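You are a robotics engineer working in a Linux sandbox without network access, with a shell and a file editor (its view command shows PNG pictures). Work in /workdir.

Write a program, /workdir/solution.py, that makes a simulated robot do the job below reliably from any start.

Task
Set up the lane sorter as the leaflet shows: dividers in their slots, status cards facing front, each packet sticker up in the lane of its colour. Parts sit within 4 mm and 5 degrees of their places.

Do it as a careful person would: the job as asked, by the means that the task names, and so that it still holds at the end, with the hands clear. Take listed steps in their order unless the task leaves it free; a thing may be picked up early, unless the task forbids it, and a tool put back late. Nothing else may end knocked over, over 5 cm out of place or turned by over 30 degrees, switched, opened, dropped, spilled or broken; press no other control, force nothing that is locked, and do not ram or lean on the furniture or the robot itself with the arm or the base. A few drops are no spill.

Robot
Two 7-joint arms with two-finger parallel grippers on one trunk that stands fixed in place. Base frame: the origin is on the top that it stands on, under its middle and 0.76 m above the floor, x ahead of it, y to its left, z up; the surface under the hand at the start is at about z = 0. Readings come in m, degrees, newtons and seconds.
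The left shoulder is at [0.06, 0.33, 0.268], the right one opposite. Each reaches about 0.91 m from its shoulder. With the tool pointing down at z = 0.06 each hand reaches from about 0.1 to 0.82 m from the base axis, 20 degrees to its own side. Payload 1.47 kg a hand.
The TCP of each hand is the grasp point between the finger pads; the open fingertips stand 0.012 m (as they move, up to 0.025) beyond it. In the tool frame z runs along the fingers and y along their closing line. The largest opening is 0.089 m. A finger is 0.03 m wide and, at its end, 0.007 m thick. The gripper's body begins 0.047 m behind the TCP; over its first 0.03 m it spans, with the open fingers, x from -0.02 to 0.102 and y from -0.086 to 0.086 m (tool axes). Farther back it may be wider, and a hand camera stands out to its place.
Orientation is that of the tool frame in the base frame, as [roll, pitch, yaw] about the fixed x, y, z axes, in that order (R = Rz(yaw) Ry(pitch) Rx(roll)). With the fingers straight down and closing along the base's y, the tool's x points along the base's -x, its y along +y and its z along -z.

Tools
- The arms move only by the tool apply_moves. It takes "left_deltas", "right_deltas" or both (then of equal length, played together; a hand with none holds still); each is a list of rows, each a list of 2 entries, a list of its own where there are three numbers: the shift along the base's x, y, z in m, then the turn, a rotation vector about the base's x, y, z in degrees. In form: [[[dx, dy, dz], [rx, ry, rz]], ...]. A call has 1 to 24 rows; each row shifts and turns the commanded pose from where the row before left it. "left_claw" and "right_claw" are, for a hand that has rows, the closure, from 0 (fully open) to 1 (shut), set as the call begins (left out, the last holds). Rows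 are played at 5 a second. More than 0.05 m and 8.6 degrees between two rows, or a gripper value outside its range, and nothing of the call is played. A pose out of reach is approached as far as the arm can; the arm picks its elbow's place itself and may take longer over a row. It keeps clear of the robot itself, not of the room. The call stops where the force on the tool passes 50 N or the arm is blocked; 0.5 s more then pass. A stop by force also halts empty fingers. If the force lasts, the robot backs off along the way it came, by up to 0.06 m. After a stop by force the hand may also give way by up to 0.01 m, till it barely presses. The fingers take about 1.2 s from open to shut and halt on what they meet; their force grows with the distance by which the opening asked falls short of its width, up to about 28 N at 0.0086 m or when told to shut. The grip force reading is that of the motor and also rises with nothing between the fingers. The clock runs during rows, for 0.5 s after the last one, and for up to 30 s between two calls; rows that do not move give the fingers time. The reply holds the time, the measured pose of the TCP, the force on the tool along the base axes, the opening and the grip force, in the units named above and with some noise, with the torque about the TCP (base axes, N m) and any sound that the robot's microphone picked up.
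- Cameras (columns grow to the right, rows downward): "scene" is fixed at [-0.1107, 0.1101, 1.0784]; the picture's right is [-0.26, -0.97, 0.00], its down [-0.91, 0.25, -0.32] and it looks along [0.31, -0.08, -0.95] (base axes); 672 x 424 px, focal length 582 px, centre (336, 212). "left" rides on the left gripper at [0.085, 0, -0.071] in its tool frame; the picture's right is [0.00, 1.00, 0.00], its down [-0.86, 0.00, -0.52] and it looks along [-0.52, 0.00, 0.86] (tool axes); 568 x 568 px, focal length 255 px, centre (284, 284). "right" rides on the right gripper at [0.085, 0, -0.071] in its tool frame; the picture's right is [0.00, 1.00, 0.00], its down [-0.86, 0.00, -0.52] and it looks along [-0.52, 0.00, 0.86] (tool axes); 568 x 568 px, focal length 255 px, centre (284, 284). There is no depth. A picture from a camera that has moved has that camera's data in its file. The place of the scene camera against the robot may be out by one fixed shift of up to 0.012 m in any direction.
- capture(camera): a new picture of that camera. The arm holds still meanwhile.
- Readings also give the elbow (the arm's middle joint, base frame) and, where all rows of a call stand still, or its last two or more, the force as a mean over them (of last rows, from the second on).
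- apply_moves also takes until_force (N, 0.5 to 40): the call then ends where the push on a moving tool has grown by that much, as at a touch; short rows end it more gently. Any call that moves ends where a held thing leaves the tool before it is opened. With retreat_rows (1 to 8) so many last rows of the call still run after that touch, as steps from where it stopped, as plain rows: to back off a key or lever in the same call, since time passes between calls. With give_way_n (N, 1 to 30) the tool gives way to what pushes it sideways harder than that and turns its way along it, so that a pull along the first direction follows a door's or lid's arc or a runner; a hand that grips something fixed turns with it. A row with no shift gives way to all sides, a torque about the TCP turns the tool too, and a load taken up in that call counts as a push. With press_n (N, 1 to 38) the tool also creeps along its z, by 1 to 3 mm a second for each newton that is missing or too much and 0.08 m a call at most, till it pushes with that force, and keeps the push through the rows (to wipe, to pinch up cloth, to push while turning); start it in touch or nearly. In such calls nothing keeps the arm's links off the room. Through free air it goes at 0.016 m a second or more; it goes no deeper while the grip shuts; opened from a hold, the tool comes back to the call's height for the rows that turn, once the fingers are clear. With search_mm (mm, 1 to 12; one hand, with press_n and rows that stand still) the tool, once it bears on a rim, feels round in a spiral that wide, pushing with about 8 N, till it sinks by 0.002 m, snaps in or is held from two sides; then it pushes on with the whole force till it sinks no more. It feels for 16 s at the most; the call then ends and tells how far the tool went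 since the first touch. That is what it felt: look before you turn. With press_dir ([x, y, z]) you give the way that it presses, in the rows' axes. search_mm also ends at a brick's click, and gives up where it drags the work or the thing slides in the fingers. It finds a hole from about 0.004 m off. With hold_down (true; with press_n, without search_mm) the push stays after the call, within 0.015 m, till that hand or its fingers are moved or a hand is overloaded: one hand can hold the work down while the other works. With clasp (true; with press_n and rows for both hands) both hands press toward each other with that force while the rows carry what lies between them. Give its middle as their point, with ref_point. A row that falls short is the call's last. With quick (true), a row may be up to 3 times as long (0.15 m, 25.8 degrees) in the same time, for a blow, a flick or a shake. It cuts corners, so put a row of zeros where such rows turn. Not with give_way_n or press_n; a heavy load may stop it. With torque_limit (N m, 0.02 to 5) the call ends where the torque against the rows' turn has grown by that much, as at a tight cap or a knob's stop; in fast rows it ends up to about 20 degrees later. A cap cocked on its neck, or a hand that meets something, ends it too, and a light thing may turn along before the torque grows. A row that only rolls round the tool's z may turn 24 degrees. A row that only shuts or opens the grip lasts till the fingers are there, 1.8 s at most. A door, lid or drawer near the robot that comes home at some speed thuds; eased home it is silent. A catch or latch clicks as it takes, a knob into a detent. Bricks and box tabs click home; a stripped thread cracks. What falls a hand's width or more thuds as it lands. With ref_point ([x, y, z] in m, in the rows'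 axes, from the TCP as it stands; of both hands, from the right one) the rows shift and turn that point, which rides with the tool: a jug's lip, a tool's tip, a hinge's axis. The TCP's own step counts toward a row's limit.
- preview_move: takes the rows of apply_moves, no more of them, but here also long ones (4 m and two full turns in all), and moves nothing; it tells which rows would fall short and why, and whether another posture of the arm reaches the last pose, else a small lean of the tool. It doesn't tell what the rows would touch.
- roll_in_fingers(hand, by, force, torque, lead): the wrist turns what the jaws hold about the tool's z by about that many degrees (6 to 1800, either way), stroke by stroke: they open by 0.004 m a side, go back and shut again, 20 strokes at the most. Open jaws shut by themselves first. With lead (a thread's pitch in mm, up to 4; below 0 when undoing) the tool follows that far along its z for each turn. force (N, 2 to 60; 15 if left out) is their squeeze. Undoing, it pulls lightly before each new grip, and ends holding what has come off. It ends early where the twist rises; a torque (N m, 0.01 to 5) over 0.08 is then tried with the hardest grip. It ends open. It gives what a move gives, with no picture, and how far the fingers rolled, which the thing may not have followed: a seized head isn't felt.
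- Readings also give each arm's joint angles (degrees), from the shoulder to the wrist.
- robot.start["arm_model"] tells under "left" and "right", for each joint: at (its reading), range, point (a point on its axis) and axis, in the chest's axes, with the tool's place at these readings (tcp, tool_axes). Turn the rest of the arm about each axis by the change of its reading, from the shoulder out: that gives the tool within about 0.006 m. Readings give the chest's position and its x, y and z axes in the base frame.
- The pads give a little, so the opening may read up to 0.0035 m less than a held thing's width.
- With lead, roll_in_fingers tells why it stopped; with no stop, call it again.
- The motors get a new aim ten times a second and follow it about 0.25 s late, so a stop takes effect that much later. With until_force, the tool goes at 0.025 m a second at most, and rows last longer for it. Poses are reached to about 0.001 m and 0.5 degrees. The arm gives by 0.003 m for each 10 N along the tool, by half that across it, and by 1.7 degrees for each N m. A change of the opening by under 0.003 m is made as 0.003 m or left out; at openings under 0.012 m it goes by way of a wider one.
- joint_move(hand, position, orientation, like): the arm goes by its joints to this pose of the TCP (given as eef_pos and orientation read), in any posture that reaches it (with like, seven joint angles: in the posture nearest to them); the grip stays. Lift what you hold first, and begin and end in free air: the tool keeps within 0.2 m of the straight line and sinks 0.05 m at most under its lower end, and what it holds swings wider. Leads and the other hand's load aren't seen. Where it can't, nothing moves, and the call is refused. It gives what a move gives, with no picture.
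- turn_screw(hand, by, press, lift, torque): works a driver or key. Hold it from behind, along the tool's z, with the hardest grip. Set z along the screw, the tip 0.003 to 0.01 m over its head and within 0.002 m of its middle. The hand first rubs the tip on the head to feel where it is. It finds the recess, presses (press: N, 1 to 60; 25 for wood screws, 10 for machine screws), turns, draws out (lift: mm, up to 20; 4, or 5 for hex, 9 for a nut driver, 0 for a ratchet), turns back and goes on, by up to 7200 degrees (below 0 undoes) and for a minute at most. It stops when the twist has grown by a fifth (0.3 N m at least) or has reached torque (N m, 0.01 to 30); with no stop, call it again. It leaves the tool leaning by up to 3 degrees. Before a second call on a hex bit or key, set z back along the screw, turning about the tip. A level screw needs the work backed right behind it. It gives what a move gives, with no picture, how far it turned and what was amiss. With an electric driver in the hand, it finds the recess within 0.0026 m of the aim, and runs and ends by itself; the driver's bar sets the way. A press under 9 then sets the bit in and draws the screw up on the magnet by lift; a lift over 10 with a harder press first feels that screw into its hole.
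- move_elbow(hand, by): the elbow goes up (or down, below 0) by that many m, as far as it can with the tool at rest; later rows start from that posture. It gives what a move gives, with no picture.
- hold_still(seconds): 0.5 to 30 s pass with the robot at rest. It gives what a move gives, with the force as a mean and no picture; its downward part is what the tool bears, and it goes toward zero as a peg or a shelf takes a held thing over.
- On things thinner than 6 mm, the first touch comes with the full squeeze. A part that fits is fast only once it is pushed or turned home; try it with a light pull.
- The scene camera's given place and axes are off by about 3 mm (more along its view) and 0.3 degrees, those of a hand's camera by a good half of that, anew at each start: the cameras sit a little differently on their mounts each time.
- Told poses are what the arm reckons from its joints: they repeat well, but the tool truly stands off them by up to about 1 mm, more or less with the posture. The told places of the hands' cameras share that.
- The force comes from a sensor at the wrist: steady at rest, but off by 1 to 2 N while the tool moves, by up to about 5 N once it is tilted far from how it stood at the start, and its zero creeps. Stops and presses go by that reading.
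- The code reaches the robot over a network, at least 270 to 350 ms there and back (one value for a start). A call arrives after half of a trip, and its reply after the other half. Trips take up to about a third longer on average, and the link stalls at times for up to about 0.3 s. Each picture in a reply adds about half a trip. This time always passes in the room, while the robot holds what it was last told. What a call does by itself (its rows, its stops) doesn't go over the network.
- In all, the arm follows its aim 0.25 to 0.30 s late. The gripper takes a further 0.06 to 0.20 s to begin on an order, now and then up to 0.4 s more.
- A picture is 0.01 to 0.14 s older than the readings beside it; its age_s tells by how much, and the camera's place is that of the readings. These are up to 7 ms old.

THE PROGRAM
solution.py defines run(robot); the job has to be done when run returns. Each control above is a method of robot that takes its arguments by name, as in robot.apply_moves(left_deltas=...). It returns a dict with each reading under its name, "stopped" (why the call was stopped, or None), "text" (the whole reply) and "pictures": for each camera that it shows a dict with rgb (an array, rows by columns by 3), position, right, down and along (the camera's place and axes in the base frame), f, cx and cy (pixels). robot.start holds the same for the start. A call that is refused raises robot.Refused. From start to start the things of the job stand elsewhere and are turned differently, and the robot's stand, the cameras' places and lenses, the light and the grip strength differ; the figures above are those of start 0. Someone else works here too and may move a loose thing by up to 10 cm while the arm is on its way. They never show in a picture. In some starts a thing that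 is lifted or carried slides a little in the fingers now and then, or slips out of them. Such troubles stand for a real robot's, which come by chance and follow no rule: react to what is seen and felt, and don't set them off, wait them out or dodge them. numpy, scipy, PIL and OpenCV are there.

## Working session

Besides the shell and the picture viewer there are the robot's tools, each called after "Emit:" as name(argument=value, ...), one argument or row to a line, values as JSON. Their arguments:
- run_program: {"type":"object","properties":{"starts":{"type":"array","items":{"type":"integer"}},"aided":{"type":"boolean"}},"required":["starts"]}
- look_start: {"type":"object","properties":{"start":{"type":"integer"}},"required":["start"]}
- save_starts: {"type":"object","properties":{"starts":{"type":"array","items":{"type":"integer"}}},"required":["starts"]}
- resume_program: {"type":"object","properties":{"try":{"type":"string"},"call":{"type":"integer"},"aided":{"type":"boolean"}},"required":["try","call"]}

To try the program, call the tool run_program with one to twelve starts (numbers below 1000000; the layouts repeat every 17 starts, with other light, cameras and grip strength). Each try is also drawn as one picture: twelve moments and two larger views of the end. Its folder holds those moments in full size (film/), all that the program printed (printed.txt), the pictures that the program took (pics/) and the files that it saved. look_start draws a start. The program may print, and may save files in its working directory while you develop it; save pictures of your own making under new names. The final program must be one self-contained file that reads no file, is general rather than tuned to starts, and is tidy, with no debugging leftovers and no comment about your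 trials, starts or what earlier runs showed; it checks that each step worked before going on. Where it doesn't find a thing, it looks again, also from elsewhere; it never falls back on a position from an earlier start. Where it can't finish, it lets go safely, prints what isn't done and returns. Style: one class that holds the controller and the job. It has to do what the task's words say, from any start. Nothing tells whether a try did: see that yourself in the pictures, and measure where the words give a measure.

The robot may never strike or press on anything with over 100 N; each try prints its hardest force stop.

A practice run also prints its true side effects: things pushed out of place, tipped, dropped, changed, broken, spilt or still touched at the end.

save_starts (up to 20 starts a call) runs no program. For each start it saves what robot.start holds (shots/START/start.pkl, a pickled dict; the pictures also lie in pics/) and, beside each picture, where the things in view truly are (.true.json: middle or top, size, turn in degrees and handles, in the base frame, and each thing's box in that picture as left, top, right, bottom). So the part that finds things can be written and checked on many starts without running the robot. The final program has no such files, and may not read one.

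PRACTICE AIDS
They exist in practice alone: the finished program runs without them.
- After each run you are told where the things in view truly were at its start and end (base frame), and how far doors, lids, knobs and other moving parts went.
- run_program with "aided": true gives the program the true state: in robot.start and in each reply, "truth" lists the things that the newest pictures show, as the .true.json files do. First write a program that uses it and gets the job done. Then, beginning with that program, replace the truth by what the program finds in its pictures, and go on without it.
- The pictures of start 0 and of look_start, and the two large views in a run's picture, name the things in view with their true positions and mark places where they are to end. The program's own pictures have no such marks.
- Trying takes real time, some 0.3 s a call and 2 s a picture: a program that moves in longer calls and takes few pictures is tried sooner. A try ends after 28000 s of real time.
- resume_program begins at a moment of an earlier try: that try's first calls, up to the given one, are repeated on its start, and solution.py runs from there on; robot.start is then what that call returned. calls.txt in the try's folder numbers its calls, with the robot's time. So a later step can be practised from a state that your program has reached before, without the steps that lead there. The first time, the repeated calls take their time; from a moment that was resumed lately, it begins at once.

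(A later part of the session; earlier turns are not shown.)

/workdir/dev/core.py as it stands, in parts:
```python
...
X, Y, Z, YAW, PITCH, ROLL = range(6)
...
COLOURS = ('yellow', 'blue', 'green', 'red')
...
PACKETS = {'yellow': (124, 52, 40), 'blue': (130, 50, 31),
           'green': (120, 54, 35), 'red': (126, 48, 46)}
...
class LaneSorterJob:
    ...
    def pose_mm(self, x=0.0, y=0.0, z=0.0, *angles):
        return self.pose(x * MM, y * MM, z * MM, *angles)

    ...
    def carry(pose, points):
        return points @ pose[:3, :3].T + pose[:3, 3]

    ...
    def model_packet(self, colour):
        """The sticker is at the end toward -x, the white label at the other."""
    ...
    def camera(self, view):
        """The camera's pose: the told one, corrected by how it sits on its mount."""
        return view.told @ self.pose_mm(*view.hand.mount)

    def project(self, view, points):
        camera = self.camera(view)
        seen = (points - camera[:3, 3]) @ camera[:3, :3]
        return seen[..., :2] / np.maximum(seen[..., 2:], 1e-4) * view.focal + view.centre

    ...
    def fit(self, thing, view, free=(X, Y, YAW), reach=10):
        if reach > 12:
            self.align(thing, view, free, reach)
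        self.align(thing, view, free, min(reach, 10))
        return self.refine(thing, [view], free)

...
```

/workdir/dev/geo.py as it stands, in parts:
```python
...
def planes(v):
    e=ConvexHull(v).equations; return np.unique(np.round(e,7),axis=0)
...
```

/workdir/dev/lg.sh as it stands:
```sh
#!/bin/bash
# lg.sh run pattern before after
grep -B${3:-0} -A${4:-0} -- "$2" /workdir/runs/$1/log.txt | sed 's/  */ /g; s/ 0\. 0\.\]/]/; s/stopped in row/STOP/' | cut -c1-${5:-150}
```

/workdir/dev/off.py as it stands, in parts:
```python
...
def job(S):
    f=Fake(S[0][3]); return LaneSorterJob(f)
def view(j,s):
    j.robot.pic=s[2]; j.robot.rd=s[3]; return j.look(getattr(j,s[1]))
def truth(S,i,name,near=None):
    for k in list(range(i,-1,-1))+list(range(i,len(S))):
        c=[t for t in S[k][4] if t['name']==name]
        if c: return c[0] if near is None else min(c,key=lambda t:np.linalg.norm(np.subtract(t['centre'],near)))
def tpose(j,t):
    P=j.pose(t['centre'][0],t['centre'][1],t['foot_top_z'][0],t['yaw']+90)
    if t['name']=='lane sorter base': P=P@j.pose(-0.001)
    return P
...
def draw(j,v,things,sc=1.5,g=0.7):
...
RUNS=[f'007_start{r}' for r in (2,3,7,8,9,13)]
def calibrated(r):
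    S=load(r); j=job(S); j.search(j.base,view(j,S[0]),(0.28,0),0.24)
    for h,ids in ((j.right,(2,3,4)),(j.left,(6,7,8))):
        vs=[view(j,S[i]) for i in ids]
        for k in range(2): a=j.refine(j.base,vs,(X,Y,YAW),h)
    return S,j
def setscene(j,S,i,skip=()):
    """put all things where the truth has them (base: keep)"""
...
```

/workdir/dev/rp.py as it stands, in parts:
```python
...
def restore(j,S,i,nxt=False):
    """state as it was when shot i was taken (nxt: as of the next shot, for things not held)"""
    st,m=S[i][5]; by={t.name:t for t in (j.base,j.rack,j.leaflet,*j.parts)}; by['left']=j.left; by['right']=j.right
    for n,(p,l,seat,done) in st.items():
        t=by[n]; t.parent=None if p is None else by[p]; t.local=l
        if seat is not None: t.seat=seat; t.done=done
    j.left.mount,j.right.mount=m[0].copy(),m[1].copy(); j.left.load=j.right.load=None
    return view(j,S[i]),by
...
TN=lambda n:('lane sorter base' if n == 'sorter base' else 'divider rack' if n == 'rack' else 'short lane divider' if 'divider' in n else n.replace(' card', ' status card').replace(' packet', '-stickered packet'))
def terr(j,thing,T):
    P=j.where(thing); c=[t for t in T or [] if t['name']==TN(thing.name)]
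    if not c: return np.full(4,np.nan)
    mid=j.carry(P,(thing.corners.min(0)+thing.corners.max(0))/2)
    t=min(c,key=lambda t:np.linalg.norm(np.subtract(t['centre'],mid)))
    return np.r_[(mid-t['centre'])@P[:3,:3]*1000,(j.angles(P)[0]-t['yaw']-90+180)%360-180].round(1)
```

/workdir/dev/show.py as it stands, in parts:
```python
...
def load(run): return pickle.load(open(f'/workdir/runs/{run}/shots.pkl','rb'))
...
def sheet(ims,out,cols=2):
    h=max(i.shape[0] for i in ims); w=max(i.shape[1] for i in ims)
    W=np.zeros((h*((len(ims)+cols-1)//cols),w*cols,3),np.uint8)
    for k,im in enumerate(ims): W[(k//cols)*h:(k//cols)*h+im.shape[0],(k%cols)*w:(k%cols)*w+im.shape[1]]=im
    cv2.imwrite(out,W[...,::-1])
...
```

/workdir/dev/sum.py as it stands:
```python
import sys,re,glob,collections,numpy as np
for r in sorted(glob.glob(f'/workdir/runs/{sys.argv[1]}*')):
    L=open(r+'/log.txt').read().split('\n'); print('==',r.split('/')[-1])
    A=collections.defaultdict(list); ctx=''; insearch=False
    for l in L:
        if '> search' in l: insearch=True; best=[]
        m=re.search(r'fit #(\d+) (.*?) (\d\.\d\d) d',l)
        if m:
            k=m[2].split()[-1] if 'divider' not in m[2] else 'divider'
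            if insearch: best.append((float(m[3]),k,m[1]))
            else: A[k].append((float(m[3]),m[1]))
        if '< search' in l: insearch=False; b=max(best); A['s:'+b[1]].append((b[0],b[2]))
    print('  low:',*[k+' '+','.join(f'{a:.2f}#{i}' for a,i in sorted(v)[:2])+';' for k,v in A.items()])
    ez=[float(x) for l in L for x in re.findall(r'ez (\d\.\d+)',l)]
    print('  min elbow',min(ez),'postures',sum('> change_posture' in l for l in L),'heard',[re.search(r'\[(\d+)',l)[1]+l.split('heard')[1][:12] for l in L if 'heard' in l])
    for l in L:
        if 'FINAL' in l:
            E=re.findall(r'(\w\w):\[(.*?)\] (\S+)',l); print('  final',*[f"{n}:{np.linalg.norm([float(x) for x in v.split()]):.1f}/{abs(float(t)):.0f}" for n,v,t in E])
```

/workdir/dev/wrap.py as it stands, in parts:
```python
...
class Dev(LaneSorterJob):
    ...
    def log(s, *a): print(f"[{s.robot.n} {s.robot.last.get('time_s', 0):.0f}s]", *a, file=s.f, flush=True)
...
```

Emit:
run_program(
  starts=[0,13,8,2],
  aided=true,
)

```text
start 0: the program ran to its end; ended at 784 s after 532 calls; force stops 0; side effects: none; picture: runs/010_start0/film.png
truly, at the start (base frame, m): lane sorter base middle [0.199, -0.021, 0.053], turned -92.0 degrees; short lane divider middle [0.301, 0.411, 0.042], turned -90.0 degrees; short lane divider middle [0.3, 0.366, 0.042], turned -90.0 degrees; short lane divider middle [0.3, 0.321, 0.042], turned -90.0 degrees; yellow status card middle [0.275, 0.248, 0.039], turned -90.0 degrees; blue status card middle [0.375, 0.247, 0.039], turned -90.0 degrees; green status card middle [0.225, 0.248, 0.039], turned -90.0 degrees; red status card middle [0.325, 0.247, 0.039], turned -90.0 degrees; yellow-stickered packet middle [0.404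, -0.418, 0.024], turned -83.0 degrees; blue-stickered packet middle [0.238, -0.353, 0.02], turned -83.0 degrees; green-stickered packet middle [0.249, -0.438, 0.022], turned -83.0 degrees; red-stickered packet middle [0.393, -0.333, 0.027], turned -83.0 degrees; lane sorter leaflet middle [0.504, -0.038, 0.133], turned -92.0 degrees; divider rack middle [0.3, 0.316, 0.014], turned -90.0 degrees; status card middle [0.602, 0.378, 0.033], turned -91.0 degrees; left end divider middle [0.445, 0.494, 0.045], turned -91.0 degrees
truly, at the end (base frame, m): lane sorter base middle [0.199, -0.021, 0.053], turned -92.0 degrees; short lane divider middle [0.201, 0.074, 0.047], turned -92.0 degrees; short lane divider middle [0.199, -0.022, 0.047], turned -92.0 degrees; short lane divider middle [0.194, -0.116, 0.047], turned -92.0 degrees; yellow status card middle [0.287, 0.118, 0.105], turned -92.0 degrees; blue status card middle [0.285, 0.023, 0.105], turned -92.0 degrees; green status card middle [0.282, -0.072, 0.105], turned -92.0 degrees; red status card middle [0.278, -0.167, 0.105], turned -92.0 degrees; yellow-stickered packet middle [0.202, 0.12, 0.034], turned -92.0 degrees; blue-stickered packet middle [0.238, -0.353, 0.02], turned -83.0 degrees; green-stickered packet middle [0.195, -0.069, 0.032], turned -92.0 degrees; red-stickered packet middle [0.193, -0.163, 0.037], turned -92.0 degrees; tall carton middle [0.317, 0.745, 0.143], turned -97.0 degrees; status card middle [0.388, -0.585, 0.033], turned -90.0 degrees; status card middle [0.188, -0.585, 0.033], turned -90.0 degrees; left end divider middle [0.445, 0.494, 0.045], turned -91.0 degrees
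Lanes from left to right: yellow, blue, green, red
The red packet does not sit right yet.
The green packet does not sit right yet.
The green packet does not sit right yet.
The green packet does not sit right yet.
The green packet: it is not between the fingers.
The green packet does not sit right yet.
The green packet: the fingers met something.
The green packet does not sit right yet.
The green packet does not sit right yet.
Stopped: the green packet will not go to its seat.
Not done: green packet, blue packet

start 13: the program ran to its end; ended at 282 s after 175 calls; force stops 0; side effects: none; picture: runs/010_start13/film.png
truly, at the start (base frame, m): lane sorter base middle [0.199, 0.01, 0.053], turned 99.0 degrees; short lane divider middle [0.34, 0.455, 0.042], turned -90.0 degrees; short lane divider middle [0.34, 0.41, 0.042], turned -90.0 degrees; short lane divider middle [0.34, 0.365, 0.042], turned -90.0 degrees; yellow status card middle [0.315, 0.292, 0.039], turned -90.0 degrees; blue status card middle [0.415, 0.292, 0.039], turned -90.0 degrees; green status card middle [0.265, 0.292, 0.039], turned -90.0 degrees; red status card middle [0.365, 0.292, 0.039], turned -90.0 degrees; yellow-stickered packet middle [0.442, -0.385, 0.024], turned -91.0 degrees; blue-stickered packet middle [0.287, -0.298, 0.02], turned -91.0 degrees; green-stickered packet middle [0.286, -0.384, 0.022], turned -91.0 degrees; red-stickered packet middle [0.443, -0.299, 0.027], turned -91.0 degrees; lane sorter leaflet middle [0.513, 0.001, 0.133], turned -101.0 degrees; divider rack middle [0.34, 0.36, 0.014], turned -90.0 degrees; left end divider middle [0.495, 0.544, 0.045], turned -91.0 degrees; status card middle [0.652, 0.428, 0.033], turned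 -91.0 degrees
truly, at the end (base frame, m): lane sorter base middle [0.199, 0.01, 0.053], turned 99.0 degrees; short lane divider middle [0.214, -0.084, 0.047], turned -81.0 degrees; short lane divider middle [0.199, 0.01, 0.047], turned -81.0 degrees; short lane divider middle [0.184, 0.104, 0.047], turned -81.0 degrees; yellow status card middle [0.315, 0.29, 0.039], turned -90.0 degrees; blue status card middle [0.415, 0.29, 0.039], turned -89.0 degrees; green status card middle [0.265, 0.289, 0.039], turned -89.0 degrees; red status card middle [0.365, 0.29, 0.039], turned -89.0 degrees; yellow-stickered packet middle [0.442, -0.385, 0.024], turned -91.0 degrees; blue-stickered packet middle [0.287, -0.298, 0.02], turned -91.0 degrees; green-stickered packet middle [0.286, -0.384, 0.022], turned -91.0 degrees; red-stickered packet middle [0.443, -0.299, 0.027], turned -91.0 degrees; status card middle [0.238, -0.535, 0.033], turned -90.0 degrees; status card middle [0.438, -0.535, 0.033], turned -90.0 degrees; in-progress sign stand middle [0.299, -0.535, 0.026], turned -90.0 degrees; tall carton middle [0.367, 0.795, 0.143], turned -97.0 degrees
Lanes from left to right: yellow, blue, green, red
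The yellow card: the left arm cannot get there.
Stopped: the left arm cannot get there.
Not done: yellow card, blue card, green card, red card, red packet, yellow packet, green packet, blue packet

start 8: the program ran to its end; ended at 735 s after 481 calls; force stops 0; side effects: none; picture: runs/010_start8/film.png
truly, at the start (base frame, m): lane sorter base middle [0.265, 0.018, 0.053], turned -136.0 degrees; short lane divider middle [0.34, 0.463, 0.042], turned -90.0 degrees; short lane divider middle [0.34, 0.418, 0.042], turned -90.0 degrees; short lane divider middle [0.34, 0.373, 0.042], turned -90.0 degrees; yellow status card middle [0.316, 0.299, 0.039], turned -90.0 degrees; blue status card middle [0.416, 0.3, 0.039], turned -90.0 degrees; green status card middle [0.266, 0.299, 0.039], turned -90.0 degrees; red status card middle [0.366, 0.3, 0.039], turned -90.0 degrees; yellow-stickered packet middle [0.411, -0.383, 0.024], turned -89.0 degrees; blue-stickered packet middle [0.254, -0.299, 0.02], turned -89.0 degrees; green-stickered packet middle [0.255, -0.385, 0.022], turned -89.0 degrees; red-stickered packet middle [0.41, -0.297, 0.027], turned -89.0 degrees; lane sorter leaflet middle [0.593, 0.002, 0.133], turned -91.0 degrees; divider rack middle [0.34, 0.368, 0.014], turned -90.0 degrees; packet tray middle [0.332, -0.341, 0.007], turned -89.0 degrees
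truly, at the end (base frame, m): lane sorter base middle [0.265, 0.018, 0.053], turned -136.0 degrees; short lane divider middle [0.333, 0.085, 0.047], turned -136.0 degrees; short lane divider middle [0.264, 0.019, 0.047], turned -136.0 degrees; short lane divider middle [0.196, -0.047, 0.047], turned -136.0 degrees; yellow status card middle [0.425, 0.056, 0.105], turned -136.0 degrees; blue status card middle [0.357, -0.009, 0.105], turned -136.0 degrees; green status card middle [0.288, -0.075, 0.105], turned -136.0 degrees; red status card middle [0.22, -0.141, 0.105], turned -136.0 degrees; yellow-stickered packet middle [0.365, 0.119, 0.034], turned -136.0 degrees; blue-stickered packet middle [0.254, -0.299, 0.02], turned -89.0 degrees; green-stickered packet middle [0.23, -0.012, 0.032], turned -136.0 degrees; red-stickered packet middle [0.161, -0.079, 0.037], turned -137.0 degrees; status card middle [0.238, -0.535, 0.033], turned -90.0 degrees; in-progress sign stand middle [0.299, -0.535, 0.026], turned -90.0 degrees; status card middle [0.438, -0.535, 0.033], turned -90.0 degrees; tall carton middle [0.367, 0.795, 0.143], turned -97.0 degrees
Lanes from left to right: yellow, blue, green, red
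The green packet does not sit right yet.
The green packet does not sit right yet.
The green packet: the fingers met something.
The green packet: the fingers met something.
The green packet: the fingers met something.
The green packet does not sit right yet.
The green packet does not sit right yet.
The green packet does not sit right yet.
Stopped: the green packet will not go to its seat.
Not done: green packet, blue packet

start 2: the program ran to its end; ended at 419 s after 259 calls; force stops 0; side effects: none; picture: runs/010_start2/film.png
truly, at the start (base frame, m): lane sorter base middle [0.278, -0.149, 0.053], turned -83.0 degrees; short lane divider middle [0.273, 0.308, 0.042], turned -91.0 degrees; short lane divider middle [0.273, 0.263, 0.042], turned -91.0 degrees; short lane divider middle [0.272, 0.218, 0.042], turned -91.0 degrees; yellow status card middle [0.246, 0.145, 0.039], turned -91.0 degrees; blue status card middle [0.346, 0.144, 0.039], turned -91.0 degrees; green status card middle [0.196, 0.146, 0.039], turned -91.0 degrees; red status card middle [0.296, 0.144, 0.039], turned -91.0 degrees; yellow-stickered packet middle [0.457, -0.522, 0.024], turned -87.0 degrees; blue-stickered packet middle [0.297, -0.444, 0.02], turned -87.0 degrees; green-stickered packet middle [0.301, -0.53, 0.022], turned -87.0 degrees; red-stickered packet middle [0.452, -0.436, 0.027], turned -87.0 degrees; lane sorter leaflet middle [0.526, -0.121, 0.133], turned -95.0 degrees; packet tray middle [0.377, -0.483, 0.007], turned -87.0 degrees; status card middle [0.602, 0.279, 0.033], turned -91.0 degrees; divider rack middle [0.272, 0.213, 0.014], turned -91.0 degrees
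truly, at the end (base frame, m): lane sorter base middle [0.278, -0.149, 0.053], turned -83.0 degrees; short lane divider middle [0.266, -0.054, 0.047], turned -83.0 degrees; short lane divider middle [0.277, -0.149, 0.047], turned -83.0 degrees; short lane divider middle [0.29, -0.243, 0.047], turned -83.0 degrees; yellow status card middle [0.344, 0.003, 0.105], turned -82.0 degrees; blue status card middle [0.356, -0.092, 0.105], turned -83.0 degrees; green status card middle [0.367, -0.185, 0.105], turned -82.0 degrees; red status card middle [0.379, -0.279, 0.105], turned -82.0 degrees; yellow-stickered packet middle [0.457, -0.522, 0.024], turned -87.0 degrees; blue-stickered packet middle [0.297, -0.444, 0.02], turned -87.0 degrees; green-stickered packet middle [0.301, -0.53, 0.022], turned -87.0 degrees; red-stickered packet middle [0.452, -0.436, 0.027], turned -87.0 degrees; lane sorter leaflet middle [0.526, -0.121, 0.133], turned -95.0 degrees; packet tray middle [0.377, -0.483, 0.007], turned -87.0 degrees; status card middle [0.388, -0.685, 0.033], turned -90.0 degrees; status card middle [0.188, -0.685, 0.033], turned -90.0 degrees
Lanes from left to right: yellow, blue, green, red
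The red card did not come to rest in its seat; lifting it again.
Stopped: the left arm cannot get there.
The left hand could not be cleared away: the left arm cannot get there.
Not done: red packet, yellow packet, green packet, blue packet
```

```bash
cd /workdir; python dev/sum.py 010
```

```text
== 010_start0
  low: s:base 1.00#0; base 0.73#44,0.86#76; s:leaflet 0.72#4; s:rack 0.82#8; rack 0.53#9; divider 0.86#12,0.90#9; card 0.74#42,0.77#27; s:packet 0.11#46,0.41#62; packet 0.39#79,0.53#78;
  min elbow 0.4 postures 0 heard []
  final d1:0.7/0 d2:1.4/0 d3:0.3/0 yc:1.0/0 bc:0.6/0 gc:0.9/0 rc:0.7/0 rp:0.7/0 yp:1.8/0 gp:1.4/0 bp:381.5/9
== 010_start13
  low: s:base 0.90#0; base 0.97#28,0.97#6; s:leaflet 0.54#4; s:rack 0.83#8; rack 0.51#9; divider 0.70#19,0.74#14; card 0.65#27,0.79#26;
  min elbow 0.39 postures 3 heard []
  final d1:1.1/0 d2:1.0/0 d3:0.9/0 yc:473.1/171 bc:452.7/172 gc:298.2/172 rc:318.1/172 rp:522.5/170 yp:336.4/170 gp:451.0/170 bp:273.3/170
== 010_start2
  low: s:base 0.87#0; base 0.76#45,0.84#6; s:leaflet 0.79#4; s:rack 0.68#8; rack 0.66#9; divider 0.73#22,0.79#12; card 0.74#27,0.76#42;
  min elbow 0.39 postures 3 heard []
  final d1:1.5/0 d2:0.1/0 d3:1.1/0 yc:0.3/1 bc:0.6/0 gc:0.9/1 rc:1.3/1 rp:214.7/4 yp:550.9/4 gp:334.4/4 bp:343.1/4
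== 010_start8
  low: s:base 0.64#0; base 0.62#1,0.76#3; s:leaflet 0.95#4; s:rack 0.83#8; rack 0.55#9; divider 0.84#17,0.89#12; card 0.67#42,0.72#27; s:packet 0.22#46,0.46#51; packet 0.54#88,0.58#53;
  min elbow 0.3 postures 0 heard []
  final d1:0.3/0 d2:0.4/0 d3:0.5/0 yc:1.0/0 bc:0.7/0 gc:1.3/0 rc:0.9/0 rp:1.6/1 yp:2.3/0 gp:2.3/0 bp:353.7/47
```

```bash
cd /workdir && dev/lg.sh 010_start0 'install red packet' 0 400 140 | grep -E 'fit|STOP|install|!|check' | head -64; echo; dev/lg.sh 010_start13 'change_posture' 3 3 170; echo; dev/lg.sh 010_start2 'change_posture' 4 3 170 | head -24
```

```text
bash: dev/lg.sh: Permission denied
bash: dev/lg.sh: Permission denied
bash: dev/lg.sh: Permission denied
```

```bash
cd /workdir && chmod +x dev/lg.sh; dev/lg.sh 010_start0 'install red packet' 0 400 140 | grep -E 'fit|STOP|install|!|< check' | grep -v 'sorter base' | sed -n '17,50p'; echo; dev/lg.sh 010_start13 'change_posture' 3 3 170 | head -20; echo; dev/lg.sh 010_start2 'change_posture' 4 3 170 | head -20
```

```text
[265 403s] fit #46 blue packet 0.02 d [-1.5 -0.3 0. 6. 0. 0. ] err [-137.7 171. -0.5] -123.0
[265 403s] fit #46 green packet 0.03 d [ 3.1 -0.8 0. -1.3 0. 0. ] err [-211.7 -8. -0.5] 177.7
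[265 403s] fit #46 green packet 1.00 d [-3.2 -1.7 0. -0.4 0. 0. ] err [155.3 -2.4 -0.5] 0.6
[265 403s] fit #46 green packet 0.01 d [-22. 2.3 0. -2.6 0. 0. ] err [-236.3 -91.3 -0.5] 178.4
[265 403s] fit #46 green packet 0.25 d [-9.1 -3. 0. 2.7 0. 0. ] err [155.6 79.2 -0.5] 1.7
[265 403s] fit #46 green packet 0.77 d [-2.7 0.8 0. -1. 0. 0. ] err [-0.7 0.6 -0.5] 0.0
[269 410s] fit #47 red packet 0.68 d [-0.1 0.2 0.8 -0. 0. 0. ] err [-0.5 0.9 -1.5] 0.3
[272 415s] fit #48 red packet 0.68 d [ 0.4 -0.2 0.2 0.1 0. 0. ] err [-0.1 0.6 -1.3] 0.5
[283 433s] go r [ 192. -164. 54. -2.] off [0.6 0.1 4.1] gap 47.3 F [-0.1 -0.5 0.7] q [ 62 -36 -17 179 -17 37 -116] ez 0.53 STOP 11 (right ha
[287 437s] fit #50 red packet 0.88 d [-0. 0.1 -0.5 -0.2 0. 0. ] err [-0.1 -0.6 -1.9] 0.1
[287 437s] < check False
[291 441s] fit #51 red packet 0.89 d [-0.2 -0. -0.1 -0. 0. -0. ] err [-0. -0.7 -2. ] 0.1
[296 446s] fit #52 red packet 0.77 d [0.2 0. 0.2 0.2 0. 0. ] err [ 0.1 -0.7 -1.8] 0.2
[299 451s] fit #53 red packet 0.70 d [ 0.2 -0.1 -0.1 0.2 0. 0. ] err [ 0.4 -0.8 -1.8] 0.4
[307 464s] go r [ 193. -164. 54. -2.] off [0.6 0.6 3.3] gap 47.3 F [-0.5 -0.7 2. ] q [ 62 -35 -17 179 -16 36 -117] ez 0.54 STOP 11 (right ha
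[311 468s] fit #55 red packet 0.87 d [-0.9 -0.2 1.1 -0.2 0. 0. ] err [-0.7 -0.4 -1. ] -0.1
[311 468s] < check True
[311 468s] > install yellow packet
[316 474s] fit #56 yellow packet 0.96 d [ 0.6 0.1 -1.6 -0.1 0. 0. ] err [-0.4 0.6 -1.6] 0.4
[317 474s] fit #56 blue packet 0.00 d [ 4.6 -4.3 0. 3.4 0. 0. ] err [-215.7 77.1 -0.5] 178.4
[317 474s] fit #56 blue packet 0.06 d [ 0.1 0. 0. -6.1 0. 0. ] err [ 163.9 -174.3 -0.5] -19.1
[317 474s] fit #56 blue packet 0.30 d [ 2.8 -2.7 0. -0.6 0. 0. ] err [-59.2 -0.7 -0.5] -179.6
[317 474s] fit #56 blue packet 0.47 d [ 2.4 7.3 0. -12.6 0. 0. ] err [-56. 85.2 -0.5] -179.6
[317 474s] fit #56 blue packet 0.86 d [-2.7 1.7 0. 1.5 0. 0. ] err [-0.6 0.7 -0.5] 0.5
[317 474s] fit #56 green packet 0.70 d [-4.6 0.5 0. -0.5 0. 0. ] err [-0.6 0.5 -0.5] 0.5
[317 474s] fit #56 green packet 0.64 d [ 4.5 -0.6 0. -0.8 0. 0. ] err [-53.9 -0.6 -0.5] -179.8
[317 474s] fit #56 green packet 0.60 d [-1.5 3.3 0. -0.1 0. 0. ] err [ 4.8 84.8 -0.5] 0.9
[317 474s] fit #56 green packet 0.86 d [-0.1 -2.6 0. 5.6 0. 0. ] err [158.4 -0.6 -0.4] 0.6
[317 474s] fit #56 green packet 0.23 d [ 2.2 -1.2 0. -2.5 0. 0. ] err [-58.2 -84.5 -0.4] -179.5
[321 481s] fit #57 yellow packet 0.66 d [ 0.2 -0.1 -0.1 -0.2 0. 0. ] err [-0.2 0.6 -1.7] 0.2
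[324 486s] fit #58 yellow packet 0.62 d [ 0.3 0.1 0.3 -0.1 0. 0. ] err [ 0. 0.7 -1.4] 0.1
[335 505s] go r [201. 121. 53. -2.] off [-0. -1.2 4.2] gap 51.2 F [ 0. -0.2 -1.1] q [ 88 17 -16 128 8 37 -112] ez 0.53 STOP 11 (right hand):
[339 510s] fit #60 yellow packet 0.98 d [-0.6 0.3 0.7 -0.2 0. 0. ] err [-1.3 -0.4 -0.6] -0.2
[339 510s] < check True

[153 242s] > place left yellow card
[154 244s] go l [315. 289. 220. 91. -0. 0.] off [-0.5 0.3 -0.4] gap 2.0 F [-0.3 0.4 -0.3] q [ 29 -46 -16 154 -12 71 -68] ez 0.51 
[155 249s] go l [260. -83. 220. -81.] off [0.1 0.4 0. ] gap 2.0 F [-0.3 -0.4 0. ] q [ 156 -26 -83 119 -28 68 -175] ez 0.53 
[155 249s] > change_posture left
[156 250s] go l [260. -83. 300. -81. 0. -0.] off [ 0.7 0.9 -0.6] gap 2.0 F [-0.1 0.1 -0.6] q [ 154 -28 -75 108 -27 81 -175] ez 0.53 
[158 253s] go l [260. -83. 220. -81.] off [-0.8 -0.1 -0.4] gap 2.0 F [-0.1 -0.1 -0.3] q [ 158 -30 -82 118 -32 69 -172] ez 0.53 
[159 255s] go l [163. -83. 220. -81.] off [-0.3 0.6 -0.2] gap 2.0 F [ 0.1 -0.1 -0.4] q [ 155 -28 -70 125 -28 67 -162] ez 0.54 
[161 256s] fit #28 sorter base 0.97 d [ 1.1 -1.2 0. 0. 0. 0. ] err [ 1.3 -0.5 -0.5] 0.2
[162 258s] go l [ 138. -144. 220. -81.] off [5.5 8.6 1.1] gap 2.0 F [-0.4 -0.3 -0.2] q [ 176 -10 -93 117 -11 62 -172] ez 0.56 
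[162 258s] > change_posture left
[163 259s] go l [ 143. -136. 300. -81. -0. -0.] off [-0.9 1.1 0.1] gap 2.0 F [-0.1 0.2 -0.5] q [ 166 -14 -79 107 -14 76 -170] ez 0.55 
[164 259s] ! change_posture the left arm cannot get there
[164 259s] ! place the left arm cannot get there
[164 259s] > put_back left
[165 261s] go l [ 260. -134. 300. -81. -0. -0.] off [ 0.5 -0.9 -0.2] gap 2.0 F [-0.3 -0.2 -0.1] q [ 176 -33 -89 97 -33 84 -170] ez 0.52 
[165 261s] > change_posture left
[166 262s] go l [ 260. -135. 300. -81. -0. -0.] off [0.1 0.2 0. ] gap 2.0 F [-0.1 -0.2 -0.1] q [ 175 -33 -89 97 -33 84 -170] ez 0.52 
[167 262s] ! change_posture the left arm cannot get there
[167 262s] ! put_back the left arm cannot get there
[167 262s] ! install the left arm cannot get there

[127 225s] go l [265. -55. 79. 188. -0. -0.] off [ 0.2 -0.3 0.2] gap 20.8 F [-0.1 0.3 0. ] q [-52 -19 114 134 27 42 50] ez 0.54 
[127 225s] > check left divider 3
[128 227s] go l [266. -55. 210. 188. 0. -0.] off [-0.6 -0.3 -0.2] gap 20.8 F [0.1 0.2 0.1] q [-12 -16 70 125 17 62 56] ez 0.55 
[129 228s] go l [ 273. -115. 210. 188.] off [ 1.1 -0.1 0.5] gap 20.8 F [-0.3 -0.2 0. ] q [-49 -17 107 112 18 64 59] ez 0.54 
[129 228s] > change_posture left
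[130 230s] go l [ 274. -115. 300. 188. -0. -0.] off [-0.8 0.5 -0.1] gap 20.8 F [ 0.1 0.4 -0.1] q [-43 -11 102 102 11 76 64] ez 0.55 
[132 235s] go l [ 273. -115. 210. 188.] off [-0.5 -0.1 0.4] gap 20.8 F [ 0.1 0.2 -0.1] q [ 58 6 7 114 -1 61 72] ez 0.56 
[134 236s] fit #24 sorter base 0.99 d [-0.5 -0.1 0. -0. 0. 0. ] err [ 0.9 -0.4 -0.5] 0.6
--
[252 412s] < is_seated True
[252 412s] < check True
[252 412s] > install red packet
[253 414s] go l [ 320. -288. 400. 98. -0. 0.] off [ -0.7 1.2 -114.7] gap 19.9 F [ 0.3 0.2 -0.2] q [ 67 55 2 25 -1 100 -15] ez 0.40 
[253 414s] > change_posture left
[254 415s] go l [ 319. -287. 400. 98.] off [ -0.4 1.1 -111.7] gap 19.9 F [ 0.3 0.1 -0.1] q [ 67 55 2 24 -1 101 -15] ez 0.39 
[255 415s] ! change_posture the left arm cannot get there
[255 415s] ! install the left arm cannot get there
[255 415s] > finish 
[255 415s] > put_back left
[256 416s] go l [ 319. -286. 400. 98.] off [ -0.2 0.7 -107.8] gap 19.9 F [ 0.5 0.2 -0.3] q [ 67 56 1 21 -1 102 -15] ez 0.39 
```

```bash
cd /workdir && python - <<'E'
import pickle,numpy as np,json
s=pickle.load(open('shots/0/start.pkl','rb'))
for h in ('left','right'):
    m=s['arm_model'][h]; print(h, {k:v for k,v in m.items() if k!='joints'})
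    for j in m['joints']: print('  ',j)
print([k for k in s])
for n in range(17):
    T=json.load(open([f for f in __import__('glob').glob(f'shots/{n}/pics/*scene*.true.json')+__import__('glob').glob(f'shots/{n}/*scene*.true.json')][0]))
    T=T if isinstance(T,list) else T.get('things',T)
    g=lambda nm:[(round(t['centre'][0]*1000),round(t['centre'][1]*1000),round(t['yaw']+90)) for t in T if t['name']==nm]
    print(n,g('lane sorter base'),g('divider rack'),g('packet tray'),g('tall carton'))
E
```

```text
left {'at': [63.59, -38.18, -48.34, 132.27, -28.28, 77.0, -150.87], 'range': [[-175.0, 175.0], [-116.0, 118.0], [-175.0, 175.0], [-3.0, 181.0], [-175.0, 175.0], [-95.0, 178.0], [-175.0, 175.0]], 'point': [[0.06, 0.33, 0.0], [0.06, 0.33, 0.0], [-0.0206, 0.4922, 0.2303], [0.0268, 0.4851, 0.2519], [0.3498, 0.3478, 0.2415], [0.3498, 0.3478, 0.2415], [0.4163, 0.3109, 0.1445]], 'axis': [[0.0, 0.0, -1.0], [0.8956, 0.4448, 0.0], [0.275, -0.5537, -0.786], [0.3342, 0.8216, -0.4618], [-0.8521, 0.4728, 0.2246], [0.4852, 0.8744, -0.0002], [-0.0002, 0.0003, 1.0]], 'slides': [False, False, False, False, False, False, False], 'tcp': [0.4163, 0.3109, -0.0053], 'tool_axes': [[-1.0, -0.0018, -0.0002], [-0.0018, 1.0, -0.0003], [0.0002, -0.0003, -1.0]]}Traceback (most recent call last):
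  File "<stdin>", line 5, in <module>
KeyError: 'joints'
```

```bash
cd /workdir && dev/lg.sh 010_start0 'install green packet' 0 400 140 | grep -E 'fit|STOP|install|!|< check' | grep -v 'sorter base' | grep -v 'blue packet' | sed -n '1,18p'; python -c "
import sys; sys.path.insert(0,'dev')
from rp import *
S=load('010_start0'); j=job(S); ims=[]
for i,n in ((56,'yellow packet'),(57,'yellow packet'),(58,'yellow packet'),(65,'green packet')):
    v,by=restore(j,S,i); t=by[n]; T=truth(S,i,TN(n)); t.parent=None; t.local=tpose(j,T); a=j.fit(t,v,(X,Y,YAW),4); print(a,terr(j,t,S[i][4]),T['size'],T['foot_top_z'])
    im=draw(j,v,[t],3); c=j.project(v,j.carry(t.local,np.array([-0.02,0,0.04])))*3; x=int(568*3-c[0]); y=int(480*3-c[1]); y=min(max(y,330),1440-330); ims.append(im[y-330:y+330,x-330:x+330])
sheet(ims,'view/a.png')"
```

```text
[339 510s] > install green packet
[344 519s] fit #61 green packet 0.85 d [-1.3 1.2 0. -0.6 0. 0. ] err [-0.6 0.5 -0.5] 0.4
[344 519s] fit #61 green packet 0.24 d [ 3.2 0.2 0. -2.4 0. 0. ] err [ 32.4 -31.1 -0.5] -91.4
[344 519s] fit #61 green packet 0.27 d [ 3. -7.5 0. -11.4 0. 0. ] err [31.6 30.9 -0.5] 87.6
[344 519s] fit #61 green packet 0.39 d [ 3.8 -5.9 0. -8.1 0. 0. ] err [58.9 -0.8 -0.5] -179.1
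[344 519s] fit #61 green packet 0.14 d [ 0.1 9.8 0. 23.4 0. 0. ] err [ 32.5 -31.3 -0.5] -91.6
[351 536s] fit #62 green packet 0.99 d [ 1. -0.3 -2.4 0. 0. 0. ] err [ 0.4 0.2 -2.8] 0.4
[356 542s] fit #63 green packet 0.75 d [-0.1 0.1 0.7 0. 0. 0. ] err [ 0.3 0.3 -2.1] 0.4
[359 546s] fit #64 green packet 0.70 d [-0.1 -0.1 0.5 0. 0. 0. ] err [ 0.3 0.2 -1.6] 0.4
[372 574s] go r [196. -69. 52. -2.] off [ 0.5 -0.2 4.4] gap 53.2 F [ 0.2 -0.2 -1.6] q [ 72 -13 -10 164 -5 29 -112] ez 0.56 STOP 11 (right ha
[376 578s] fit #66 green packet 0.93 d [ 0.5 -0.3 -1.6 -0.2 0. 0. ] err [ 0.3 -0.4 -3.1] -0.3
[376 578s] < check False
[380 582s] fit #67 green packet 0.99 d [-0.1 0. 0.3 0. 0. 0. ] err [ 0.5 -0.5 -2.8] -0.3
[385 587s] fit #68 green packet 0.59 d [-0.2 -0. 0.8 0.1 0. 0. ] err [ 0.3 -0.5 -2. ] -0.2
[388 591s] fit #69 green packet 0.57 d [-0.1 -0.1 0.2 -0.1 0. 0. ] err [ 0.2 -0.7 -1.9] -0.3
[396 604s] go r [195. -69. 53. -2.] off [0.4 1. 3.2] gap 53.2 F [-0.1 -0.8 1.4] q [ 71 -13 -10 164 -5 29 -112] ez 0.57 STOP 11 (right hand):
[400 609s] fit #71 green packet 1.00 d [-0. -0.2 -0.1 -0.5 0. 0. ] err [-0.2 -0.4 -2.9] -0.1
[400 609s] < check False
0.9533492822966507 [-0.8  0.6  0.   0.4] [0.052, 0.124, 0.04] [0.004, 0.044]
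0.2852112676056338 [-1.1  0.5  0.   0.3] [0.052, 0.124, 0.04] [0.004, 0.044]
0.26276408450704225 [-1.1  0.4  0.   0.2] [0.052, 0.124, 0.04] [0.004, 0.044]
0.559044233807267 [-0.5 -0.9 -0.5  0.5] [0.054, 0.12, 0.035] [0.147, 0.183]
```

View /workdir/view/a.png

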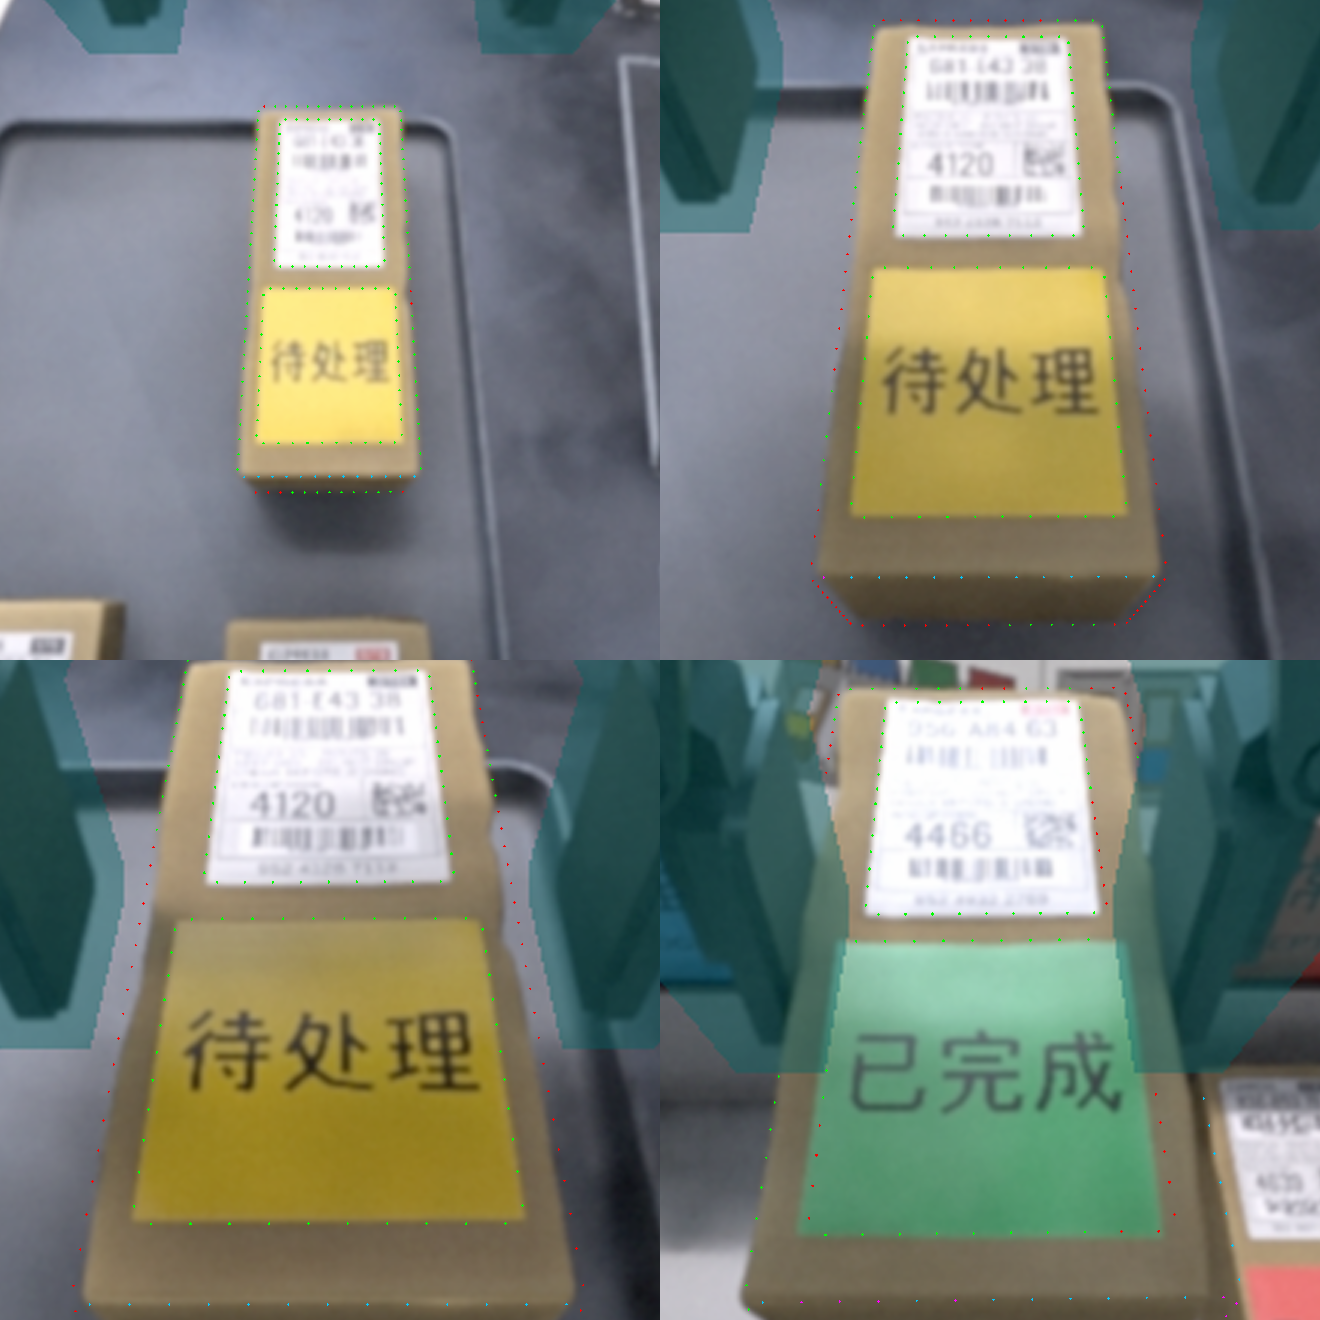

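```bash
cd /workdir && cat > /tmp/u2.py <<'E'
import sys; sys.path.insert(0,'/workdir/dev')
from rp import *
import re,collections
def variant(j,kind):
    for c,p in j.packets.items():
        L,W,H=PACKETS[c]; q=j.model_packet(c)
        box=(np.abs(q.points[:,0])>L/2000-1e-5)|(np.abs(q.points[:,1])>W/2000-1e-5)
        p.points,p.directions,p.planes=q.points.copy(),q.directions,q.planes.copy()
        if kind=='nobox': p.points,p.directions=q.points[~box],q.directions[~box]
        elif kind!='orig':
            k=np.array([1-2*kind/L,1-2*kind/W,1]); p.points[box]*=k
            n=p.planes[0,:,:3]; p.planes[0,:,3]+=(np.abs(n[:,2])<0.5)*kind/1000
R=collections.defaultdict(list)
for r in ('010_start0','010_start8'):
    S=load(r); j=job(S); items=set()
    txt=open(f'/workdir/runs/{r}/log.txt').read()
    for m in re.finditer(r'fit #(\d+) (\w+ packet) (\d\.\d\d) d.*err \[(.*?)\] (\S+)',txt):
        if np.linalg.norm([float(x) for x in m[4].split()])<6 and abs(float(m[5]))<3: items.add((int(m[1]),m[2]))
    for i,n in sorted(items):
        for kind in ('orig',0.7,1.2,'nobox'):
            v,by=restore(j,S,i); variant(j,kind); t=by[n]; t.parent=None; t.local=tpose(j,truth(S,i,TN(n)))@j.pose_mm(2,-1,2,1)
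            a=j.fit(t,v,(X,Y,YAW,Z),5); near=j.camera(v)[2,3]<0.2
            R[kind,near].append([a,*terr(j,t,S[i][4])])
for r in RUNS[2:]:
    S,j=calibrated(r)
    for i,c in zip((33,36,39,42),COLOURS):
        for kind in ('orig',0.7,1.2,'nobox'):
            v=view(j,S[i]); setscene(j,S,i); variant(j,kind); t=j.packets[c]; t.local=t.local@j.pose_mm(2,-1,2,1); a=j.fit(t,v,(X,Y,YAW,Z),5); R[kind,'007'].append([a,*terr(j,t,S[i][4])])
for k,v in sorted(R.items(),key=lambda kv:str(kv[0][1])):
    v=np.array(v); print(k,len(v),'min a',v[:,0].min().round(2),'mean',v.mean(0),'sd',v.std(0),'max',np.abs(v[:,1:]).max(0))
E
python /tmp/u2.py; python - <<'E'
import pickle,numpy as np,json,glob
s=pickle.load(open('shots/0/start.pkl','rb')); m=s['arm_model']['right']; print(m['range'],m['point'][0])
for n in range(17):
    T=[]
    for f in glob.glob(f'shots/{n}/**/*.true.json',recursive=True):
        t=json.load(open(f)); T+=t if isinstance(t,list) else t.get('things',[])
    g=lambda nm:[(round(t['centre'][0]*1000),round(t['centre'][1]*1000),round(t['yaw']+90)) for t in T if t['name']==nm][:1]
    print(n,g('lane sorter base'),g('divider rack'),g('red-stickered packet'),g('lane sorter leaflet'))
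E
```

```text
[[-175.0, 175.0], [-116.0, 118.0], [-175.0, 175.0], [-3.0, 181.0], [-175.0, 175.0], [-95.0, 178.0], [-175.0, 175.0]] [0.06, -0.33, 0.0]
0 [(199, -21, -2)] [(300, 316, 0)] [(393, -333, 7)] [(504, -38, -2)]
1 [(241, -33, -11)] [(258, 316, 1)] [(405, -346, -1)] [(513, -41, -3)]
2 [(278, -149, 7)] [(272, 213, -1)] [(452, -436, 3)] [(526, -121, -5)]
3 [(314, 71, 5)] [(340, 410, 0)] [(473, -254, -7)] [(549, 65, 2)]
4 [(259, -100, 9)] [(380, 263, -1)] [(485, -386, 0)] [(571, -93, -2)]
5 [(359, 14, -8)] [(340, 360, 0)] [(465, -267, 0)] [(598, 31, 0)]
6 [(209, -49, 5)] [(290, 310, 0)] [(405, -342, 2)] [(522, -31, 1)]
7 [(364, -39, -5)] [(340, 310, 0)] [(415, -333, 9)] [(581, -30, 0)]
8 [(265, 18, -46)] [(340, 368, 0)] [(410, -297, 1)] [(593, 2, -1)]
9 [(271, 13, 213)] [(340, 360, 0)] [(463, -271, 0)] [(581, 35, 3)]
10 [] [] [] []
11 [(232, -40, 27)] [(290, 310, 0)] [(397, -346, -4)] [(531, -23, 2)]
12 [(276, -91, -8)] [(340, 260, 0)] [(421, -398, -7)] [(580, -69, -2)]
13 [(199, 10, 189)] [(340, 360, 0)] [(443, -299, -1)] [(513, 1, -11)]
14 [(260, -43, 194)] [(290, 310, 0)] [(457, -345, 1)] [(529, -6, -4)]
15 [(224, 56, -19)] [(323, 409, 1)] [(397, -254, -5)] [(539, 55, 0)]
16 [(223, 13, 23)] [(340, 360, 0)] [(468, -300, -2)] [(576, 7, 7)]Traceback (most recent call last):
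  File "/tmp/u2.py", line 28, in <module>
    v=view(j,S[i]); setscene(j,S,i); variant(j,kind); t=j.packets[c]; t.local=t.local@j.pose_mm(2,-1,2,1); a=j.fit(t,v,(X,Y,YAW,Z),5); R[kind,'007'].append([a,*terr(j,t,S[i][4])])
             ~^^^
IndexError: list index out of range
```

```bash
cd /workdir && sed -i 's/    for i,c in zip((33,36,39,42),COLOURS):/    for i,c in zip((33,36,39,42),COLOURS if len(S)>42 else ()):/' /tmp/u2.py && python /tmp/u2.py
```

```text
('orig', '007') 12 min a 0.51 mean [ 0.91  1.46  0.18 -1.85 -0.15] sd [0.13 1.49 0.57 1.46 0.31] max [6.1 1.2 6.2 1. ]
(0.7, '007') 12 min a 0.33 mean [ 0.91  1.13  0.17 -0.68 -0.15] sd [0.18 1.65 0.58 1.74 0.27] max [6.3 1.1 6.3 0.8]
(1.2, '007') 12 min a 0.32 mean [ 0.92  0.88  0.13 -0.   -0.18] sd [0.18 1.62 0.57 1.77 0.28] max [5.9 1.1 5.7 0.9]
('nobox', '007') 12 min a 0.79 mean [ 0.98  1.3   0.18 -1.04 -0.18] sd [0.06 1.6  0.6  1.77 0.32] max [6.3 1.3 6.4 1.1]
('orig', np.False_) 49 min a 0.78 mean [ 0.94  0.12 -0.02 -2.55 -0.04] sd [0.05 0.58 0.48 0.77 0.33] max [1.6 1.9 4.5 0.6]
(0.7, np.False_) 49 min a 0.87 mean [ 0.96 -0.41 -0.02 -0.74 -0.07] sd [0.03 0.54 0.38 0.83 0.32] max [2.  1.2 3.6 0.6]
(1.2, np.False_) 49 min a 0.87 mean [ 0.97 -0.82 -0.02  0.46 -0.09] sd [0.03 0.66 0.39 0.91 0.33] max [2.9 1.2 3.2 0.7]
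('nobox', np.False_) 49 min a 0.93 mean [ 1.   -0.13 -0.04 -1.67 -0.04] sd [0.01 0.62 0.41 1.06 0.33] max [1.6 1.6 4.1 0.6]
('orig', np.True_) 38 min a 0.16 mean [ 0.66  0.14 -0.16 -1.62  0.01] sd [0.11 0.6  0.41 0.64 0.33] max [2.5 0.9 2.4 0.6]
(0.7, np.True_) 38 min a 0.67 mean [ 0.9  -0.21 -0.19 -1.03 -0.05] sd [0.08 0.41 0.42 0.35 0.35] max [1.  0.9 1.6 0.7]
(1.2, np.True_) 38 min a 0.27 mean [ 0.73 -0.69 -0.21 -0.43 -0.09] sd [0.24 0.49 0.42 0.55 0.37] max [1.7 0.9 1.4 0.8]
('nobox', np.True_) 38 min a 0.35 mean [ 0.92  0.33 -0.16 -1.21 -0.03] sd [0.14 1.6  0.46 0.59 0.35] max [8.6 1.4 1.9 0.6]
```

```bash
cd /workdir && for r in 0 2 8 13; do echo == $r; grep -B1 -E 'ez 0\.(3|4[0-2])' runs/010_start$r/log.txt | grep ' go ' | sed 's/  */ /g; s/off.*q /q /' | head -12 | cut -c1-100; done; python - <<'E'
import pickle
S=pickle.load(open('/workdir/runs/010_start8/shots.pkl','rb')); seen={}
for s in S:
    for t in s[4]:
        if t['foot_top_z'][1]>0.1 and 'card' not in t['name'] and 'packet' not in t['name'] and 'lane divider' not in t['name']: seen[t['name'],round(t['centre'][0],1),round(t['centre'][1],1)]=t
for t in seen.values(): print(t['name'],t['centre'],t['size'],t['yaw'],t['foot_top_z'])
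E
```

```text
== 0
[38 71s] go l [260. -81. 340. 210. -0. 0.] q [ 37 -5 26 103 2 81 92] ez 0.56 
[39 77s] go l [260. 328. 340. 20. 0. 0.] q [ 69 -72 -28 137 -28 111 -111] ez 0.40 
[208 316s] go l [224. 248. 71. 89. -0. 0.] q [ 55 -61 -46 181 -47 61 -34] ez 0.44 
[209 318s] go l [224. 248. 106. 90. 0. 0.] q [ 57 -69 -39 178 -39 71 -35] ez 0.41 
[210 320s] go l [224. 248. 220. 90. -0. 0.] q [ 65 -73 -26 162 -25 90 -34] ez 0.40 
[341 513s] go r [260. 120. 340. -2. -0. 0.] q [ 81 3 -16 95 1 82 -113] ez 0.56 
[342 517s] go r [ 260. -372. 340. -20. 0. 0.] q [ 60 -73 -29 136 -30 112 -121] ez 0.40 
== 2
[16 38s] go r [ 275. -89. 280. -210. 0. 0.] q [-39 -71 50 131 48 104 28] ez 0.39 
[17 40s] go r [ 275. -89. 220. -210. 0. 0.] q [-34 -71 57 140 53 96 29] ez 0.39 
[20 44s] go r [ 275. -89. 320. -210. -0. -0.] q [-37 -65 47 126 43 105 31] ez 0.42 
[238 389s] go l [ 380. -280. 220. 98. 0. 0.] q [ 63 54 -2 37 2 89 -20] ez 0.40 
[239 391s] go l [ 380. -280. 192. 98. 0. 0.] q [ 63 52 -2 45 1 82 -21] ez 0.41 
[240 394s] go l [ 380. -280. 131. 98. 0. 0.] q [ 63 52 -1 51 1 77 -21] ez 0.41 stopped in row 9 (lef
[241 396s] go l [ 380. -281. 220. 97. 0. -0.] q [ 63 55 -1 35 1 89 -20] ez 0.39 
[245 401s] go l [ 380. -279. 220. 98. 0. 0.] q [ 62 54 0 38 0 89 -20] ez 0.40 
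[246 402s] go l [ 380. -279. 192. 98. 0. 0.] q [ 62 51 0 48 0 81 -20] ez 0.41 
[247 406s] go l [ 380. -279. 131. 98. 0. 0.] q [ 62 52 0 55 0 73 -20] ez 0.41 stopped in row 13 (lef
[248 408s] go l [ 379. -280. 137. 98. -0. 0.] q [ 62 52 0 55 0 73 -20] ez 0.41 
[249 409s] go l [ 379. -280. 210. 98. -0. 0.] q [ 62 53 0 41 0 86 -20] ez 0.40 
== 8
[310 498s] go r [ 255. -385. 340. 1. 0. 0.] q [ 55 -73 -28 136 -30 111 -146] ez 0.40 
[311 499s] go r [ 255. -385. 210. 1. 0. 0.] q [ 49 -85 -41 158 -42 102 -146] ez 0.33 
[315 504s] go r [ 256. -385. 190. 1. 0. 0.] q [ 48 -86 -44 161 -45 100 -146] ez 0.32 
[316 506s] go r [ 256. -385. 86. 1. 0. 0.] q [ 40 -87 -67 173 -67 90 -148] ez 0.30 
[319 510s] go r [ 256. -385. 47. 1. 0. 0.] q [ 38 -84 -79 175 -79 85 -148] ez 0.31 
[322 514s] go r [ 256. -385. 47. 1. 0. -0.] q [ 38 -84 -79 175 -79 85 -148] ez 0.31 
[323 516s] go r [ 256. -385. 82. 1. 0. 0.] q [ 40 -87 -68 173 -68 89 -148] ez 0.30 
[324 518s] go r [ 260. -385. 205. 1. -0. -0.] q [ 50 -85 -43 158 -43 101 -146] ez 0.33 
== 13
[37 72s] go l [260. -51. 340. 210. 0. 0.] q [ 24 -12 34 109 7 81 86] ez 0.56 
[38 78s] go l [260. 359. 340. 20. 0. 0.] q [ 64 -74 -29 136 -30 112 -117] ez 0.39 
lane sorter base [0.265, 0.018, 0.053] [0.396, 0.178, 0.105] -136.0 [0.0, 0.105]
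lane sorter leaflet [0.593, 0.002, 0.133] [0.42, 0.193, 0.265] -91.0 [0.0, 0.265]
tall carton [0.367, 0.795, 0.143] [0.25, 0.272, 0.285] -97.0 [0.0, 0.285]
```

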